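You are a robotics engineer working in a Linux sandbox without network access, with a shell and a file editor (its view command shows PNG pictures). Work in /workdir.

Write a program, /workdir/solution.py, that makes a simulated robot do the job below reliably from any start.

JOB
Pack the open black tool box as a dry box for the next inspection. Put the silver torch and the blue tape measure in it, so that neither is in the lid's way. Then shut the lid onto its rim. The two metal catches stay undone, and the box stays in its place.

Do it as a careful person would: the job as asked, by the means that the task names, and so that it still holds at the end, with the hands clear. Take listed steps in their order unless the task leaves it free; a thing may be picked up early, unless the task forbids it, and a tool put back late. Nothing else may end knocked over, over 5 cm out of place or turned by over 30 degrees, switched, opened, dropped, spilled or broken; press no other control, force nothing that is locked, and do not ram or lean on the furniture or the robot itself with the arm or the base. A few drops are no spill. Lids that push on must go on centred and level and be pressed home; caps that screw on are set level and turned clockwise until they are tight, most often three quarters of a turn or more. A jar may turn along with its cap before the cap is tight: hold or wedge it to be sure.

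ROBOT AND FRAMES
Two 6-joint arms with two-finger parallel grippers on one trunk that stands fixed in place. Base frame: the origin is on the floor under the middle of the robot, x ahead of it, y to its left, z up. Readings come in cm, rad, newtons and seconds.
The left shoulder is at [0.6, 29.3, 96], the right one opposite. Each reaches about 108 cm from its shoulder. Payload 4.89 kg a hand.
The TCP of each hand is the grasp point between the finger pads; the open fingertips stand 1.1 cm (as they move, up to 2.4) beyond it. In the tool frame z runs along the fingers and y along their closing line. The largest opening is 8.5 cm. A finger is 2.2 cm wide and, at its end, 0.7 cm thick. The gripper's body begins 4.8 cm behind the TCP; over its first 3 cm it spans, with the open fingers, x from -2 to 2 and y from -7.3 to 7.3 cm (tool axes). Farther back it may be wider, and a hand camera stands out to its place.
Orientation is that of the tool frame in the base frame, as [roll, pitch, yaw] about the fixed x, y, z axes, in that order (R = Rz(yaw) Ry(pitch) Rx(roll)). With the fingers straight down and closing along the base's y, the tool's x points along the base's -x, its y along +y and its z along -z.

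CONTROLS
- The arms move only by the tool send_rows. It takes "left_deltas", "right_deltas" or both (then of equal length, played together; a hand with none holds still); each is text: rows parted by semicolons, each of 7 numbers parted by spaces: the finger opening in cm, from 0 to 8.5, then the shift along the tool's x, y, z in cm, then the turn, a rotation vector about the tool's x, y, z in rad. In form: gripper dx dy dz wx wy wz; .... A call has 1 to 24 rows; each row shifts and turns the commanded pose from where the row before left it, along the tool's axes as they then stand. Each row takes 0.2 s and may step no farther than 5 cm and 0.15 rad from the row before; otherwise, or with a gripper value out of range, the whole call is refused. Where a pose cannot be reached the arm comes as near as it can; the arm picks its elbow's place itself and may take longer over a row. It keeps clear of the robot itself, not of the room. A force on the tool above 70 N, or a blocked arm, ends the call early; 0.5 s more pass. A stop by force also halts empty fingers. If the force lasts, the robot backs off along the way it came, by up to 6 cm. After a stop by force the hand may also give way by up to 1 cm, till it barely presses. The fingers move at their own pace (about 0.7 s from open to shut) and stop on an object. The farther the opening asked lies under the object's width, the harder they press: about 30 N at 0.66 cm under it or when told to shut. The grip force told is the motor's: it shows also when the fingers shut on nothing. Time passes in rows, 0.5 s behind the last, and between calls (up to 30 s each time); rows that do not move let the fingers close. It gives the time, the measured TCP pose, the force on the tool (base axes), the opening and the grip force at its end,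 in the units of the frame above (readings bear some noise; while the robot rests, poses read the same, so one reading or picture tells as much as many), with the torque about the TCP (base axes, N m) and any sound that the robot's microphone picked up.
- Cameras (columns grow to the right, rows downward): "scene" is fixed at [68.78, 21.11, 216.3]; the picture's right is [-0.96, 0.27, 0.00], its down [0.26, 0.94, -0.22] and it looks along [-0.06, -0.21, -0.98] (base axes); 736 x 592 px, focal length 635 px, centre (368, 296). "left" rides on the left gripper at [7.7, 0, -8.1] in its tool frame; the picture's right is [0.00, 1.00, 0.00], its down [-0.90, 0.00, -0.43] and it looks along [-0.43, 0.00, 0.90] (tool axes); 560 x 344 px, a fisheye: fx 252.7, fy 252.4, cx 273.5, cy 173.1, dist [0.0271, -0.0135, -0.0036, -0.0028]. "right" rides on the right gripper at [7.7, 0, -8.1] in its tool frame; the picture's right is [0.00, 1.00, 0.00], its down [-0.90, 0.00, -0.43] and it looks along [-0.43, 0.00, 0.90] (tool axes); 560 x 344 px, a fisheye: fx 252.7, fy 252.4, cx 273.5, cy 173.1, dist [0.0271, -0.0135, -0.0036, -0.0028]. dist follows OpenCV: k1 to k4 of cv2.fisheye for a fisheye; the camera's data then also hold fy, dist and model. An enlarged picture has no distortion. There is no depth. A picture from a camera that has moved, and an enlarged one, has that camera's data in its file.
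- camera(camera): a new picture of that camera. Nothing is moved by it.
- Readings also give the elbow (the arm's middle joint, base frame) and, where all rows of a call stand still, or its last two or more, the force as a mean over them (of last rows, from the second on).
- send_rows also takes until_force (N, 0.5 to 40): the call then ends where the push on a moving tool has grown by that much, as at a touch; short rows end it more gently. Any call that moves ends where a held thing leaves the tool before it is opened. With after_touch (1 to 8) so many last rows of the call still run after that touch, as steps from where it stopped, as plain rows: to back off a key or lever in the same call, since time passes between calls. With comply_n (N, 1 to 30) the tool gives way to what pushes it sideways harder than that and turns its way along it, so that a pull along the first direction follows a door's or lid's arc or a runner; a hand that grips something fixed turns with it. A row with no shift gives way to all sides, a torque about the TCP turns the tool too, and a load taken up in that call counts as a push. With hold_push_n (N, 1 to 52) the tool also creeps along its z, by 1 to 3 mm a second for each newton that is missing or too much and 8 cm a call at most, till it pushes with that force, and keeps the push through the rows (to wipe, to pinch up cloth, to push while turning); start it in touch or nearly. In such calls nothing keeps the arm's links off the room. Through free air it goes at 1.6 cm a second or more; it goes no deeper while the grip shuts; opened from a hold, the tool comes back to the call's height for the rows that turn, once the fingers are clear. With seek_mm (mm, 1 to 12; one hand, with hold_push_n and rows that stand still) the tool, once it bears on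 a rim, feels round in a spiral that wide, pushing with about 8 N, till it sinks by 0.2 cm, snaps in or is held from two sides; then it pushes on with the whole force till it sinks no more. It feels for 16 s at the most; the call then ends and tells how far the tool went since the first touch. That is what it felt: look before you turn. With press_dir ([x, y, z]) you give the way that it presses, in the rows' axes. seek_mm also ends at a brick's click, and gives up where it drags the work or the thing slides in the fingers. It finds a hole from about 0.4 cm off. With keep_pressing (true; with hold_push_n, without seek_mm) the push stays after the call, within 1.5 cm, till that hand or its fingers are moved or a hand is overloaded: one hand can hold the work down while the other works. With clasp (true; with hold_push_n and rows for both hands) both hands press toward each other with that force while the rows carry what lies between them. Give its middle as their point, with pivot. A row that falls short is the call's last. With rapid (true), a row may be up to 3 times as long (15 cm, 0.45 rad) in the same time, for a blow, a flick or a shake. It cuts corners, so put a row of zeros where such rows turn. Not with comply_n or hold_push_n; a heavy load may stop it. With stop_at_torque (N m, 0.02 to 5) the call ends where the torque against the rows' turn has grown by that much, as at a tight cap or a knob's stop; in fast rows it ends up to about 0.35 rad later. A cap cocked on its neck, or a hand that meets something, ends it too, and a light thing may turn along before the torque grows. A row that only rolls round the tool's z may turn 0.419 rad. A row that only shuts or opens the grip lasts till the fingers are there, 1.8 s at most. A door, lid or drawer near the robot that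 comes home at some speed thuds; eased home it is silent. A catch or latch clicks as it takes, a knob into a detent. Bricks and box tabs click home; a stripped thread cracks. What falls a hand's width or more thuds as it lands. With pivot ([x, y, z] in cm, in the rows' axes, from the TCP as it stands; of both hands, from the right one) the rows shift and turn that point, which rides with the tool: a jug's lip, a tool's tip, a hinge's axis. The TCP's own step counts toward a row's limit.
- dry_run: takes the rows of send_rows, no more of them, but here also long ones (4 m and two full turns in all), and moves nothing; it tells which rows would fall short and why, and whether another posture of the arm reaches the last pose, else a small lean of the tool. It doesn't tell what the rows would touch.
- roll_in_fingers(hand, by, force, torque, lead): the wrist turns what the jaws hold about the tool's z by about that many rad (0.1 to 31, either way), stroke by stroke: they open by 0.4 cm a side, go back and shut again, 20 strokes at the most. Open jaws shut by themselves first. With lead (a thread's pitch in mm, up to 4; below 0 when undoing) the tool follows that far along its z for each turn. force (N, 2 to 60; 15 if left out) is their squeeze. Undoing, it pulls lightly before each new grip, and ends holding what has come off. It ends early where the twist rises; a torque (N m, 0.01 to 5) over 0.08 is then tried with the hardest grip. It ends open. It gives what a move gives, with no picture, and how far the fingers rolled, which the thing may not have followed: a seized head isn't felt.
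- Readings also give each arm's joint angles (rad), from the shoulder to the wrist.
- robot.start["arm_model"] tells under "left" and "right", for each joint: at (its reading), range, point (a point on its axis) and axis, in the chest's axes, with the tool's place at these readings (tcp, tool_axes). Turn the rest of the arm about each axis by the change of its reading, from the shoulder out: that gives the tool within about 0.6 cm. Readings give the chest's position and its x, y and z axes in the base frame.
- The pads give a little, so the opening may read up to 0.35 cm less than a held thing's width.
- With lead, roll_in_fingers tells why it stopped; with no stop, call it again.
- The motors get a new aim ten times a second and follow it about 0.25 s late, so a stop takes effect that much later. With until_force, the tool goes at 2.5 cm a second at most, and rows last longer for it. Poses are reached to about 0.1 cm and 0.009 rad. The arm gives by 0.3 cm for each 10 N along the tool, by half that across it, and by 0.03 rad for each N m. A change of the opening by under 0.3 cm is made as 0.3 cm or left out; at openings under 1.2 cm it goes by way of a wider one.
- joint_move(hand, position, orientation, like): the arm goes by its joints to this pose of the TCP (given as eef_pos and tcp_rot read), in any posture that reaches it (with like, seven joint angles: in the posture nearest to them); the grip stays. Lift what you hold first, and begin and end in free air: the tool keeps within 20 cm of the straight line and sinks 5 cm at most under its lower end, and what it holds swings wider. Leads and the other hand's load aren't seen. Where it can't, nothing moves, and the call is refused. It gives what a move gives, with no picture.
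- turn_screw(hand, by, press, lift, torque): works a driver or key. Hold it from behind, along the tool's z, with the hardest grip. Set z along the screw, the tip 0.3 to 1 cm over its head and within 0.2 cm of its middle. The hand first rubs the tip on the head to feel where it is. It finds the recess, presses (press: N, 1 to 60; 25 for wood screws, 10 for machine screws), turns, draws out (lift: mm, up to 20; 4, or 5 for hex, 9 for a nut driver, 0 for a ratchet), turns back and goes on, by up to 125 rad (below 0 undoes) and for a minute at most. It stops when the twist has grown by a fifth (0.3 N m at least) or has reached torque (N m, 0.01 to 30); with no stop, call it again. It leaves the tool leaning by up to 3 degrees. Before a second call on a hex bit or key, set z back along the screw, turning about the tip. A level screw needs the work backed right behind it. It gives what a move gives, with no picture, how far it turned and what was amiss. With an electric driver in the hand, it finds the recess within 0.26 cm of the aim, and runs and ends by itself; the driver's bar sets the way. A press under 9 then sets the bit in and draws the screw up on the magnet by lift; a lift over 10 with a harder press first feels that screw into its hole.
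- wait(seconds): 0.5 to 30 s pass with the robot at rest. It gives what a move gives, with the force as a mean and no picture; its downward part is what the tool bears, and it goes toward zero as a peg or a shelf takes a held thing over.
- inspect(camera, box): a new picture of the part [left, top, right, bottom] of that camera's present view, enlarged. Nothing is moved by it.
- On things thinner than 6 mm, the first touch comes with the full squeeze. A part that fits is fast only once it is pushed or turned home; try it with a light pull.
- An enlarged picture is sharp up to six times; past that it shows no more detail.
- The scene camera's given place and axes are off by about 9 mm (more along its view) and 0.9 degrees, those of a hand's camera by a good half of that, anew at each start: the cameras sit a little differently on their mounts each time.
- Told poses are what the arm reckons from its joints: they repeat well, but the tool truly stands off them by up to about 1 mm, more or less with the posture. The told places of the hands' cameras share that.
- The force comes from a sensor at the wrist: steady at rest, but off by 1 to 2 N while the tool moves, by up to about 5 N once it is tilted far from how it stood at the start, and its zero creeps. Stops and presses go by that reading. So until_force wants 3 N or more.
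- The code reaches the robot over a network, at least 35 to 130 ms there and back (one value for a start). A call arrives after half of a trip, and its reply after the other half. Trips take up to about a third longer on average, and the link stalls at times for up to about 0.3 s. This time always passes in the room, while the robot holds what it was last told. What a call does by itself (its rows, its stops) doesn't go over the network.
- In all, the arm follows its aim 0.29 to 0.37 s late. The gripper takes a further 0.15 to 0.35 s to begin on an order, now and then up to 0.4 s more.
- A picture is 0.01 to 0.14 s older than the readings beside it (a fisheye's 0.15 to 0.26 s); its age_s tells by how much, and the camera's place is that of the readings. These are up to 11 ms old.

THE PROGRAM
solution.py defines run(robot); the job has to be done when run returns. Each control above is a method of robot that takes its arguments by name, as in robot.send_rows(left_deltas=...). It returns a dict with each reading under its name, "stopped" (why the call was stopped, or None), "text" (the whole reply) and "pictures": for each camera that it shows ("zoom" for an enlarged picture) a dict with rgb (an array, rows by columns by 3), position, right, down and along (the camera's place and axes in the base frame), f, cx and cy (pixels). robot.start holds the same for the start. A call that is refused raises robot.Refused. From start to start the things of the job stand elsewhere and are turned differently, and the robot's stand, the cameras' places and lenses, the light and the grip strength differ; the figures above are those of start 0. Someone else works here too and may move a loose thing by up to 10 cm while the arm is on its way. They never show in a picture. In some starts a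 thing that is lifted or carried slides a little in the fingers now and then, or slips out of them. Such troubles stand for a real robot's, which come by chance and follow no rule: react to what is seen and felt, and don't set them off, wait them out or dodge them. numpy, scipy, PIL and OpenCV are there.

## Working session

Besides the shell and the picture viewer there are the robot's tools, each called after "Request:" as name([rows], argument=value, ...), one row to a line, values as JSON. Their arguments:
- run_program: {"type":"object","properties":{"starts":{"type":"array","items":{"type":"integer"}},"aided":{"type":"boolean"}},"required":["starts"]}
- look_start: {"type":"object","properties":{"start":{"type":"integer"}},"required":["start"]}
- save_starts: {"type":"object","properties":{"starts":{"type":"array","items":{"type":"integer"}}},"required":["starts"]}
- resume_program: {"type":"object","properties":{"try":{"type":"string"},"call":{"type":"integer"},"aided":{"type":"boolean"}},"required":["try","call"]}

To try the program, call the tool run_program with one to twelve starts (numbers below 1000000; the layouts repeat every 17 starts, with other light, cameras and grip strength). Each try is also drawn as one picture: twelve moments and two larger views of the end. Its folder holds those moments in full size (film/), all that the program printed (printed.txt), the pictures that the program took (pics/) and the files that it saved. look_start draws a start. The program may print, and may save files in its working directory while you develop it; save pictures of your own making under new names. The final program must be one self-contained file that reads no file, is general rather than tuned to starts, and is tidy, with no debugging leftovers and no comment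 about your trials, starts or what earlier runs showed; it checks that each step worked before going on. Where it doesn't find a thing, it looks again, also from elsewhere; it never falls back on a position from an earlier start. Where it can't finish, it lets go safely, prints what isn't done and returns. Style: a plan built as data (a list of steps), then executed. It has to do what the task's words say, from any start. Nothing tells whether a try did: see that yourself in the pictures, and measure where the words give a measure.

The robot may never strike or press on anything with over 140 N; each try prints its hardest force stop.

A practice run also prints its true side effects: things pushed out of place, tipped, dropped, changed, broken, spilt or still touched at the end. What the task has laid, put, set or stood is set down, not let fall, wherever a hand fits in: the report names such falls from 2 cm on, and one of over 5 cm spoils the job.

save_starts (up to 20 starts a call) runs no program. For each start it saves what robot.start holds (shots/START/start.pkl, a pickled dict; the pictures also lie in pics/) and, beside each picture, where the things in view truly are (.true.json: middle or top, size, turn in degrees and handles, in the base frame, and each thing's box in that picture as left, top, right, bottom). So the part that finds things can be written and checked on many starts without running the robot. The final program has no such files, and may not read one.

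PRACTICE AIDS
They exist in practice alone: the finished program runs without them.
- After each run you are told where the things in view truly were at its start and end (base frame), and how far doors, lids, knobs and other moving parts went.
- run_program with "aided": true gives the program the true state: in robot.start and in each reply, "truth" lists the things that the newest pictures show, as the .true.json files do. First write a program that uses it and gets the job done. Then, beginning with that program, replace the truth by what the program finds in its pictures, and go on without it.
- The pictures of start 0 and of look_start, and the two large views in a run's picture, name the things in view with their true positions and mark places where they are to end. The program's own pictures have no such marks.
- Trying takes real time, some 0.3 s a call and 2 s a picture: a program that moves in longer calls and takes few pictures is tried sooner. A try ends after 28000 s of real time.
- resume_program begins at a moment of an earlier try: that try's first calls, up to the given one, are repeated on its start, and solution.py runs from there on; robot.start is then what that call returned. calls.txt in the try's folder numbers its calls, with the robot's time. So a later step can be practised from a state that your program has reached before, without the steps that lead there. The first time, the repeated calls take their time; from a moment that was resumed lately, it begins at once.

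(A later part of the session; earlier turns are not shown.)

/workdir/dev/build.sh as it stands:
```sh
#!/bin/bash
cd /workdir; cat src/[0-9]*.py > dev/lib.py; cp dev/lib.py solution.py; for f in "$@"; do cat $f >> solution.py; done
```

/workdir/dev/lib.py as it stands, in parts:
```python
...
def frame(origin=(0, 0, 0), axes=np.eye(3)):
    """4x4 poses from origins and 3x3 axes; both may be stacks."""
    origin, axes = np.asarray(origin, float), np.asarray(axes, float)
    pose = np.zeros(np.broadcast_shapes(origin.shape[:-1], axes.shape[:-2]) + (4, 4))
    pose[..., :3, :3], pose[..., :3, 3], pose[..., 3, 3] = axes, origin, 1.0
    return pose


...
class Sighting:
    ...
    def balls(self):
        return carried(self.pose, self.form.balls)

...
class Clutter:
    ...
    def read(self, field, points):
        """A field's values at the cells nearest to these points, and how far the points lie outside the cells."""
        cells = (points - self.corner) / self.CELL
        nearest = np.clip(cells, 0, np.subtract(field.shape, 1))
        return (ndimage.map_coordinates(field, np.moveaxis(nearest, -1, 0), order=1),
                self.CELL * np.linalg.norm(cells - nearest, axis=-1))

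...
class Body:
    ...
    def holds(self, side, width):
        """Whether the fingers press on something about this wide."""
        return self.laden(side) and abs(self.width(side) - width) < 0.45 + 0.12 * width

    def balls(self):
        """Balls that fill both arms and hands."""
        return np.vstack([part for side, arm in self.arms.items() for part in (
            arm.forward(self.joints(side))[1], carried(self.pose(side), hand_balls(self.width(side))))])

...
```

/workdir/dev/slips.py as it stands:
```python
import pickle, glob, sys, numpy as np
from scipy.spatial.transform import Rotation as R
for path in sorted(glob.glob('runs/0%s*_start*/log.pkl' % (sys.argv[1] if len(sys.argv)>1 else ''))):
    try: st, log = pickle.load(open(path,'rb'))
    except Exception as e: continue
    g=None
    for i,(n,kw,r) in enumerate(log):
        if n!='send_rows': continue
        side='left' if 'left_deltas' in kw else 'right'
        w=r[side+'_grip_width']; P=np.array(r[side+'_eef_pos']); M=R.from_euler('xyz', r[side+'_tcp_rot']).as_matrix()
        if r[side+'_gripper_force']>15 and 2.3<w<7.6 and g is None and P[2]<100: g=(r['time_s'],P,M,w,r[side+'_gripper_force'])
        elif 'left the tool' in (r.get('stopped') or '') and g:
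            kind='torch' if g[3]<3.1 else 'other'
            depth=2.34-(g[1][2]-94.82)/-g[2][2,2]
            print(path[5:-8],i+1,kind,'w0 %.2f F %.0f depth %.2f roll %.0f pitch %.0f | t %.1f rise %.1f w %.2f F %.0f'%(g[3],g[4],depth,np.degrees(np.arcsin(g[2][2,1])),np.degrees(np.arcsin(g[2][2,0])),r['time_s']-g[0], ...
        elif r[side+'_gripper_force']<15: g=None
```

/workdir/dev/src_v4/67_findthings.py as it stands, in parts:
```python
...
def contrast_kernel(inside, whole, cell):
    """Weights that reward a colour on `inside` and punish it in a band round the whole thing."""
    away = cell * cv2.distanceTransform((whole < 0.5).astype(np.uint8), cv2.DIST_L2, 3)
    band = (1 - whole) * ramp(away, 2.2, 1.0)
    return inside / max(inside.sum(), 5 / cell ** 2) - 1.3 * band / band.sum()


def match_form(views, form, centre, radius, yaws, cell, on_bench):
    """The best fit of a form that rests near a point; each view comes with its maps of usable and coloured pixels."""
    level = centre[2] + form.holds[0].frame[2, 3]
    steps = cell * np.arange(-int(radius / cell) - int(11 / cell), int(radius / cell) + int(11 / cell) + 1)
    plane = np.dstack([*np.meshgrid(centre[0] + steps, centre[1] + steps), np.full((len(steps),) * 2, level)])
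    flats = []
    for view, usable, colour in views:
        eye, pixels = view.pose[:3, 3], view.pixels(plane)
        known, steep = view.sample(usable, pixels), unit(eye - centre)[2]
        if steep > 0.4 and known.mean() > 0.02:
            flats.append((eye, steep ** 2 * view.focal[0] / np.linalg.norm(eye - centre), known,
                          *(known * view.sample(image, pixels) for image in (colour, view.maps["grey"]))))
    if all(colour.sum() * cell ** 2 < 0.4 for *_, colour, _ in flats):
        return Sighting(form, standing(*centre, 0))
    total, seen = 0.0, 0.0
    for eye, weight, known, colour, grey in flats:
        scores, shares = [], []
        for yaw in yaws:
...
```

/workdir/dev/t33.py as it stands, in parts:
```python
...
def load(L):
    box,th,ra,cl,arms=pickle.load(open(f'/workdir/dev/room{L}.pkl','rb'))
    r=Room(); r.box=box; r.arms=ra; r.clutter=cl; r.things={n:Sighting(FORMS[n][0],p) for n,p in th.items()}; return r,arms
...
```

```bash
cd /workdir; python dev/slips.py 43; for s in 25 328; do echo == $s; cut -c1-150 runs/043_start$s/trace.txt | grep -v -E 'follow|measure_lid|Done' ; done
```

```text
043_start18 49 other w0 3.20 F 42 depth -0.48 roll 0 pitch 30 | t 8.4 rise 39.0 w 0.00 F 31 True
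043_start25 86 other w0 3.19 F 42 depth -0.02 roll 0 pitch 0 | t 4.3 rise 16.2 w 0.00 F 35 True
043_start25 108 other w0 3.19 F 43 depth -0.07 roll -0 pitch 0 | t 2.4 rise 9.9 w 0.00 F 33 False
043_start25 130 other w0 3.19 F 43 depth 0.04 roll -0 pitch -0 | t 3.5 rise 16.4 w 0.00 F 32 True
043_start25 152 other w0 3.19 F 43 depth 0.03 roll -0 pitch -0 | t 2.2 rise 9.5 w 0.00 F 33 False
043_start306 49 other w0 3.19 F 28 depth -0.19 roll -0 pitch 0 | t 4.1 rise 16.1 w 0.00 F 22 True
043_start311 67 torch w0 2.93 F 33 depth 1.25 roll 10 pitch 0 | t 1.3 rise 4.5 w 0.00 F 26 False
043_start315 99 torch w0 2.94 F 42 depth 1.48 roll -0 pitch -15 | t 1.7 rise 6.9 w 0.00 F 34 False
043_start328 54 torch w0 2.91 F 27 depth 1.26 roll 10 pitch -0 | t 1.9 rise 7.9 w 0.00 F 20 False
043_start328 76 other w0 4.35 F 27 depth 1.37 roll 10 pitch -0 | t 1.4 rise 5.4 w 1.47 F 2 False
043_start328 120 other w0 3.20 F 27 depth -0.25 roll -0 pitch -30 | t 5.6 rise 27.8 w 0.00 F 18 True
043_start328 141 other w0 3.23 F 27 depth -0.43 roll -8 pitch -30 | t 2.2 rise 8.5 w 0.00 F 21 False
043_start328 200 other w0 6.85 F 27 depth 2.07 roll -0 pitch -15 | t 3.8 rise 17.8 w 2.59 F 2 True
043_start33 81 other w0 3.20 F 26 depth -0.22 roll 0 pitch 30 | t 6.1 rise 29.6 w 0.00 F 21 True
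043_start33 103 other w0 3.20 F 25 depth -0.03 roll 0 pitch 15 | t 5.9 rise 31.3 w 0.00 F 19 True
043_start332 49 other w0 3.21 F 26 depth -0.16 roll 0 pitch -0 | t 3.2 rise 14.8 w 0.00 F 22 True
043_start332 117 torch w0 2.97 F 27 depth 1.32 roll -0 pitch -15 | t 2.2 rise 9.3 w 0.00 F 22 False
== 25
#27 measure_box [68.88 -0.52 92.98] -40.3 0.91
#33 locate spot torc [ 62.6 -55.8  93. ] yaw -34 form 0 score 0.87
#40 locate spot tape [57.2 31.8 93. ] yaw -133 form 0 score 0.69
#40 plan_packing torc right hold 0 cost 0.00+0.51 to [73.5 -4.4 93.4]
#45 find_again spot torc [ 62.4 -55.8  93. ] yaw -34 form 0 score 0.86 off 0.2 0
#45 plan_carry spot top [ 6.  0. 18.] route 15.2
#48 find_again spot torc [ 77.6 -44.8  93. ] yaw 22 form 0 score 0.47 off 18.8 56
#51 find_again spot torc [ 66.4 -47.7  93. ] yaw -8 form 0 score 0.87 off 9.1 26
#52 plan_packing torc right hold 0 cost 0.00+0.45 to [73.5 -4.4 93.4]
#56 find_again spot torc [ 65.8 -47.7  93. ] yaw -8 form 0 score 0.85 off 0.6 0
#56 plan_carry spot top [ 0.  0. 18.] route 12.3
#59 find_again spot torc [ 64.4 -47.5  93. ] yaw -8 form 0 score 0.59 off 1.4 0
#60 grip width 2.94
#68 set_down True off [0.07 0.04 0.12]
#72 find_again spot torc [73.7 -4.4 93.4] yaw -12 form 0 score 0.93 off 0.2 -2
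#72 plan_packing tape left hold 0 cost 0.00+0.28 to [58.4  5.7 93.4]
#77 find_again spot tape [57.2 31.8 93. ] yaw -133 form 0 score 0.54 off 0.0 0
#77 plan_carry spot top [12.   6.  16.3] route 5.5
#80 find_again spot tape [56.8 31.6 93. ] yaw -155 form 0 score 0.53 off 0.5 -22
#83 find_again spot tape [57.2 31.8 93. ] yaw -131 form 0 score 0.55 off 0.0 2
#83 plan_carry spot top [12.   6.  16.3] route 5.5
#85 grip width 3.19
#86 [stopped] stopped in row 20 (left hand): the held thing left the tool; the commanded pose is now the
#86 [!] heard: thud
#87 The tape measure has slipped out of the fingers.
#88 move_thing False
#99 locate spot tape [67.9 37.  93. ] yaw -131 form 0 score 0.70
#99 plan_packing tape left hold 0 cost 0.15+0.41 to [59.7  7.2 93.4]
#103 find_again spot tape [68.1 37.2 93. ] yaw -131 form 0 score 0.75 off 0.3 0
#103 plan_carry spot top [ 0.   0.  16.3] route 8.2
#106 find_again spot tape [68.1 37.2 93. ] yaw -131 form 0 score 0.98 off 0.0 0
#107 grip width 3.19
#108 [stopped] stopped in row 9 (left hand): the held thing left the tool; the commanded pose is now the 
#109 The tape measure has slipped out of the fingers.
#110 move_thing False
#121 locate spot tape [69.2 37.9 93. ] yaw -126 form 0 score 0.71
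#121 plan_packing tape left hold 0 cost 0.27+0.40 to [59.7  7.2 93.4]
#125 find_again spot tape [69.4 38.1 93. ] yaw -126 form 0 score 0.77 off 0.3 0
#125 plan_carry spot top [ 0.   0.  16.3] route 5.9
#128 find_again spot tape [69.6 38.1 93. ] yaw -128 form 0 score 0.97 off 0.2 -2
#129 grip width 3.19
#130 [stopped] stopped in row 15 (left hand): the held thing left the tool; the commanded pose is now the
#130 [!] heard: thud
#131 The tape measure has slipped out of the fingers.
#132 move_thing False
#143 locate spot tape [69.2 37.8 93. ] yaw -127 form 0 score 0.71
#143 plan_packing tape left hold 0 cost 0.16+0.40 to [59.7  7.2 93.4]
#147 find_again spot tape [69.4 38.  93. ] yaw -127 form 0 score 0.76 off 0.3 0
#147 plan_carry spot top [ 0.   0.  16.3] route 5.9
#150 find_again spot tape [69.4 38.  93. ] yaw -127 form 0 score 0.98 off 0.0 0
#151 grip width 3.19
#152 [stopped] stopped in row 9 (left hand): the held thing left the tool; the commanded pose is now the 
#153 The tape measure has slipped out of the fingers.
#154 move_thing False
#165 locate spot tape [69.9 38.6 93. ] yaw -124 form 0 score 0.68
#165 plan_packing tape left hold 0 cost 0.23+0.61 to [64.3  3.4 93.4]
#169 find_again spot tape [69.6 38.8 93. ] yaw -124 form 0 score 0.96 off 0.3 0
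#169 plan_carry spot top [-2.3 -1.3 16.3] route 12.9
#172 find_again spot tape [69.9 38.8 93. ] yaw -122 form 0 score 1.09 off 0.2 2
#173 grip width 3.19
#182 set_down True off [-0.07 -0.02  1.32]
#186 find_again spot tape [63.9  3.4 93.4] yaw 172 form 0 score 1.11 off 0.4 2
#190 find_again spot torc [73.7 -4.4 93.4] yaw -10 form 0 score 1.08 off 0.0 2
#194 find_again spot tape [63.9  3.4 93.4] yaw 170 form 0 score 1.22 off 0.0 -2
#194 plan_lid right hook
== 328
#27 measure_box [70.05 -4.26 92.99] 7.6 0.83
#33 locate spot torc [ 65.  -26.3  93. ] yaw 17 form 0 score 0.87
#40 locate spot tape [74.6 34.8 93. ] yaw -165 form 0 score 0.82
#40 plan_packing torc right hold 0 cost 1.02+0.36 to [63.8 -3.1 93.4]
#45 find_again spot torc [ 65.  -26.3  93. ] yaw 17 form 0 score 0.84 off 0.0 -0
#45 plan_carry spot top [ 0.5 -1.5 17.7] route 10.7
#48 find_again spot torc [ 63.4 -26.9  93. ] yaw 17 form 0 score 0.62 off 1.7 -0
#51 find_again spot torc [ 65.  -26.3  93. ] yaw 17 form 0 score 0.84 off 0.0 -0
#51 plan_carry spot top [ 0.5 -1.5 17.7] route 10.7
#53 grip width 2.91
#54 [stopped] stopped in row 7 (right hand): the held thing left the tool; the commanded pose is now the
#55 The torch has slipped out of the fingers.
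#56 move_thing False
#67 locate spot torc [ 64.3 -25.8  93. ] yaw 19 form 0 score 0.88
#67 plan_packing torc right hold 3 cost 1.55+0.25 to [64.1 -5.  93.4]
#71 find_again spot torc [ 64.1 -26.   93. ] yaw 19 form 0 score 0.90 off 0.3 -0
#71 plan_carry spot top [ 0.5 -1.5 17.7] route 18.1
#74 find_again spot torc [ 64.3 -26.   93. ] yaw 19 form 0 score 0.78 off 0.2 -0
#75 grip width 4.35
#76 [stopped] stopped in row 5 (right hand): the held thing left the tool; the commanded pose is now the
#77 The torch has slipped out of the fingers.
#78 move_thing False
#89 locate spot torc [ 64.2 -25.9  93. ] yaw 19 form 0 score 0.87
#89 plan_packing torc right hold 3 cost 1.55+0.25 to [64.1 -5.  93.4]
#93 find_again spot torc [ 64.2 -26.1  93. ] yaw 19 form 0 score 0.90 off 0.2 -0
#93 plan_carry spot top [ 0.5 -1.5 17.7] route 18.1
#96 find_again spot torc [ 64.2 -26.1  93. ] yaw 21 form 0 score 0.78 off 0.0 2
#97 grip width 4.35
#105 set_down True off [-0.07 -0.03  0.13]
#109 find_again spot torc [64.1 -5.2 93.4] yaw 21 form 0 score 0.97 off 0.2 -2
#109 plan_packing tape left hold 0 cost 0.10+0.70 to [ 61.5 -32.   93. ]
#114 find_again spot tape [75.1 34.8 93. ] yaw -165 form 0 score 0.94 off 0.4 0
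#114 plan_carry spot top [-4.3 -1.2 16.4] route 5.6
#117 find_again spot tape [75.5 34.6 93. ] yaw -174 form 0 score 1.03 off 0.4 -9
#118 grip width 3.20
#120 [stopped] stopped in row 7 (left hand): the held thing left the tool; the commanded pose is now the 
#120 [!] heard: thud
#120 glide stopped in row 7 (left hand): the held thing left the tool; the commanded pose is now the measured one
#120 The tape measure has slipped out of the fingers.
#121 move_thing False
#132 locate spot tape [74.4 28.7 93. ] yaw -154 form 0 score 0.71
#132 plan_packing tape left hold 0 cost 0.29+0.67 to [ 61.5 -32.   93. ]
#136 find_again spot tape [74.8 28.7 93. ] yaw -154 form 0 score 0.93 off 0.4 0
#136 plan_carry spot top [-4.5 -1.  16.4] route 5.6
#139 find_again spot tape [75.2 29.7 93. ] yaw -145 form 0 score 1.04 off 1.1 9
#140 grip width 3.23
#141 [stopped] stopped in row 9 (left hand): the held thing left the tool; the commanded pose is now the 
#142 The tape measure has slipped out of the fingers.
#143 move_thing False
#167 locate spot tape [72.  22.7 93. ] yaw -137 form 1 score 0.92
#167 plan_packing tape left hold 0 cost 0.97+1.49 to [ 65. -36.  93.]
#172 find_again spot tape [72.2 22.7 93. ] yaw -125 form 1 score 0.82 off 0.2 12
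#172 plan_carry spot top [ 2.6  3.7 18.3] route 3.6
#175 find_again spot tape [71.6 23.  93. ] yaw -121 form 1 score 0.70 off 0.7 4
#176 grip width 6.75
#185 set_down True off [-0.01  0.03  0.21]
#189 find_again spot tape [ 65.2 -36.   93. ] yaw -36 form 1 score 0.95 off 0.2 -6
#189 plan_packing tape right hold 0 cost 0.17+0.39 to [79.  -3.1 93.4]
#195 find_again spot tape [ 65.2 -36.   93. ] yaw -36 form 1 score 0.90 off 0.0 0
#195 plan_carry spot top [ 0.   0.  18.4] route 13.1
#198 find_again spot tape [ 65.2 -35.8  93. ] yaw -30 form 1 score 0.88 off 0.2 6
#199 grip width 6.85
#200 [stopped] stopped in row 16 (right hand): the held thing left the tool; the commanded pose is now th
#200 [!] heard: thud
#201 The tape measure has slipped out of the fingers.
#202 move_thing False
#213 locate spot tape [ 65.2 -35.8  93. ] yaw 136 form 2 score 0.89
#213 plan_packing tape right hold 0 cost 0.17+0.41 to [79.  -3.1 93.4]
#218 find_again spot tape [ 65.2 -35.8  93. ] yaw 148 form 2 score 0.86 off 0.0 12
#218 plan_carry spot top [ 0.   0.  18.4] route 13.1
#221 find_again spot tape [ 65.2 -35.8  93. ] yaw 7 form 0 score 1.05 off 0.0 -141
#224 find_again spot tape [ 65.2 -35.8  93. ] yaw 148 form 2 score 0.86 off 0.0 -0
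#224 plan_carry spot top [ 0.   0.  18.4] route 13.1
#226 grip width 6.72
#234 set_down True off [0.01 0.06 0.38]
#238 find_again spot tape [79.  -2.9 93.4] yaw -175 form 2 score 1.42 off 0.2 12
#241 find_again spot torc [64.3 -5.  93.4] yaw 21 form 0 score 1.14 off 0.3 -0
#244 find_again spot tape [79.  -2.9 93.4] yaw -175 form 2 score 1.27 off 0.0 0
#244 plan_lid right hook
```

```bash
cd /workdir; for d in runs/0*_start*/; do n=$(grep -c 'slipped' $d/printed.txt 2>/dev/null); t=$(grep -c 'tape measure has slipped' $d/printed.txt 2>/dev/null); b=$(basename $d); [ "${b:0:3}" -ge 13 ] && echo -n "$b:$n/$t "; done; echo
```

```text
013_start35:2/1 013_start38:0/0 013_start41:0/0 013_start44:0/0 014_start34:0/0 015_start34:0/0 016_start41:0/0 016_start43:0/0 016_start44:0/0 016_start50:0/0 017_start36:0/0 017_start37:0/0 017_start39:0/0 017_start40:0/0 017_start42:0/0 017_start45:2/1 017_start46:2/0 017_start47:0/0 017_start48:0/0 017_start49:1/0 017_start52:0/0 017_start58:0/0 018_start0:2/1 018_start10:2/1 018_start3:2/1 018_start9:1/1 019_start0:0/0 019_start10:0/0 019_start9:3/1 020_start49:1/1 020_start9:2/0 021_start0:0/0 021_start10:0/0 021_start3:0/0 022_start0:0/0 022_start17:0/0 023_start100:0/0 023_start101:0/0 023_start102:1/0 023_start103:0/0 023_start104:0/0 023_start105:0/0 023_start106:0/0 023_start107:0/0 023_start108:0/0 023_start109:4/4 023_start110:0/0 023_start111:0/0 024_start109:0/0 025_start112:2/0 025_start113:0/0 025_start114:0/0 025_start115:0/0 025_start116:0/0 025_start117:0/0 025_start118:0/0 025_start126:0/0 025_start128:0/0 025_start129:0/0 025_start143:0/0 025_start145:1/0 026_start145:0/0 027_start112:0/0 027_start20:0/0 027_start22:0/0 027_start32:0/0 028_start102:0/0 028_start22:0/0 028_start26:1/0 029_start20:0/0 029_start32:0/0 029_start36:1/0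 030_start204:0/0 030_start205:1/0 030_start206:0/0 030_start207:0/0 030_start208:0/0 030_start209:0/0 030_start210:0/0 030_start211:2/1 030_start212:0/0 030_start213:0/0 030_start214:0/0 030_start215:0/0 031_start216:0/0 031_start217:2/0 031_start218:0/0 031_start219:2/0 031_start220:2/1 031_start224:0/0 031_start226:0/0 031_start227:0/0 031_start230:0/0 031_start236:0/0 031_start242:1/1 031_start247:0/0 032_start219:0/0 033_start219:0/0 034_start219:0/0 035_start219:0/0 036_start219:0/0 037_start219:0/0 038_start219:0/0 039_start219:3/1 040_start219:0/0 041_start306:1/0 041_start309:0/0 041_start310:0/0 041_start311:1/0 041_start313:0/0 041_start315:3/1 041_start321:0/0 041_start322:0/0 041_start326:0/0 041_start328:1/1 041_start332:1/0 041_start338:0/0 043_start18:1/1 043_start21:0/0 043_start25:4/4 043_start306:1/1 043_start311:1/0 043_start313:0/0 043_start315:1/0 043_start328:4/3 043_start33:2/2 043_start332:2/1 
```

```bash
cd /workdir; cut -c1-170 runs/043_start311/trace.txt | sed -n 1,32p; python - <<'E'
import pickle,numpy as np
st,log=pickle.load(open('/workdir/runs/043_start311/log.pkl','rb'))
for i in range(42,48):
    n,kw,r=log[i]; print(i+1,n,{k:v for k,v in kw.items() if 'deltas' not in k},r.get('right_eef_pos'),r.get('right_ft_force'),r.get('right_grip_width'),r.get('stopped'))
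E
python - <<'E'
p='/workdir/src/67_findthings.py'; s=open(p).read()
s=s.replace("1.3 * band / band.sum()","1.3 * band / max(band.sum(), 1)")
s=s.replace("    level = centre[2] + form.holds[0].frame[2, 3]\n","    level, top = centre[2] + form.holds[0].frame[2, 3], centre[2] + form.balls[:, 2:].sum(1).max()\n")
s=s.replace("if steep > 0.4 and known.mean() > 0.02:","if steep > 0.4 and eye[2] > top and known.mean() > 0.02:")
open(p,'w').write(s)
E
```

```text
#27 measure_box [70.02 -4.33 93.02] 7.7 0.89
#27 Done: find and measure the open box.
#33 locate spot torc [ 64.6 -26.4  93. ] yaw 17 form 0 score 0.87
#40 locate spot tape [74.6 34.7 93. ] yaw -163 form 0 score 0.78
#40 Done: find the torch and the tape measure.
#40 plan_packing torc right hold 0 cost 1.06+0.36 to [63.8 -3.1 93.4]
#45 find_again spot torc [ 65.  -26.2  93. ] yaw 17 form 0 score 0.84 off 0.4 -0
#45 plan_carry spot top [ 0.5 -1.5 17.7] route 11.1
#46 follow stopped in row 3 ( F [-0.6, 0.1, 0.2] w 5.59 lid [105.0]
#47 move_thing False
#58 locate spot torc [ 59.6 -23.8  93. ] yaw 19 form 0 score 0.84
#58 plan_packing torc right hold 1 cost 1.65+0.37 to [76.  -3.5 93.4]
#62 find_again spot torc [ 59.8 -23.8  93. ] yaw 19 form 0 score 0.80 off 0.2 -0
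#62 plan_carry spot top [12.  -6.  17.7] route 16.6
#65 find_again spot torc [ 59.6 -23.6  93. ] yaw 19 form 0 score 0.52 off 0.3 -0
#66 grip width 2.93
#67 [stopped] stopped in row 5 (right hand): the held thing left the tool; the commanded pose is now the
#68 The torch has slipped out of the fingers.
#69 move_thing False
#80 locate spot torc [ 59.4 -24.   93. ] yaw 17 form 0 score 0.83
#80 plan_packing torc right hold 1 cost 1.49+0.37 to [76.  -3.5 93.4]
#84 find_again spot torc [ 59.8 -23.8  93. ] yaw 17 form 0 score 0.82 off 0.4 -0
#84 plan_carry spot top [12.  -6.  17.7] route 16.6
#87 find_again spot torc [ 59.6 -23.8  93. ] yaw 19 form 0 score 0.55 off 0.2 2
#88 grip width 2.93
#96 set_down True off [0.06 0.03 0.01]
#100 find_again spot torc [76.  -3.7 93.4] yaw -11 form 0 score 0.96 off 0.2 -4
#100 Done: put the first of the two into the box.
#100 plan_packing tape left hold 0 cost 0.10+0.66 to [ 61.5 -32.   93. ]
#105 find_again spot tape [75.2 35.1 93. ] yaw -165 form 0 score 0.97 off 0.7 -2
#105 plan_carry spot top [-4.3 -1.2 16.4] route 6.1
#108 find_again spot tape [76.6 34.9 93. ] yaw -174 form 0 score 0.95 off 1.4 -9
43 send_rows {'until_force': 8} [63.23, -28.69, 104.74] [0.0, 0.0, 0.1] 5.62 None
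44 wait {'seconds': 0.5} [63.23, -28.69, 104.75] [-0.4, 0.6, 0.2] 5.62 None
45 camera {'camera': 'right'} None None None None
46 send_rows {'until_force': 8} [63.2, -27.28, 97.57] [-0.6, 0.1, 0.2] 5.59 stopped in row 3 (right hand): the force on the tool changed by as much as was asked; the commanded pose now lies on the row's line, as far along as the tool got
47 send_rows {} [63.61, -28.43, 113.54] [-0.4, 0.2, -0.3] 5.62 None
48 send_rows {} [28.11, -49.9, 130.06] [0.4, 0.3, -0.3] 5.62 None
```

```bash
cd /workdir; dev/build.sh; cp solution.py dev/final_v5.py; md5sum solution.py; awk 'length>120' solution.py; grep -c hook solution.py; grep -n -i -E 'trial|start [0-9]|earlier|debug|open\(' solution.py; cat dev/contents.py; python dev/contents.py 043
```

```text
56e7e06ad61d47a86e2da563f382696c  solution.py
8
import sys, glob, re, numpy as np, cv2
tiles=[]
for run in sorted(glob.glob('/workdir/runs/%s_start*' % sys.argv[1])):
    scenes=sorted(glob.glob(run+'/pics/*_scene.png'))
    hands=sorted(p for p in glob.glob(run+'/pics/*.png') if 'scene' not in p)
    num=lambda p:int(p.split('/')[-1][:3])
    before=[p for p in hands if num(p)<num(scenes[-4])-2][-2:]   # the two content checks come before the lid's four scene looks
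    row=[cv2.resize(cv2.imread(p)[:,70:490],(252,206),interpolation=cv2.INTER_AREA) for p in before]
    t=np.clip(255*(np.hstack(row)/255.)**0.7,0,255).astype(np.uint8)
    cv2.putText(t,run.split('start')[-1],(4,20),0,0.7,(0,255,0),2); tiles.append(t)
while len(tiles)%3: tiles.append(0*tiles[0])
cv2.imwrite('/workdir/view/contents.png',np.vstack([np.hstack(tiles[i:i+3]) for i in range(0,len(tiles),3)]))
```

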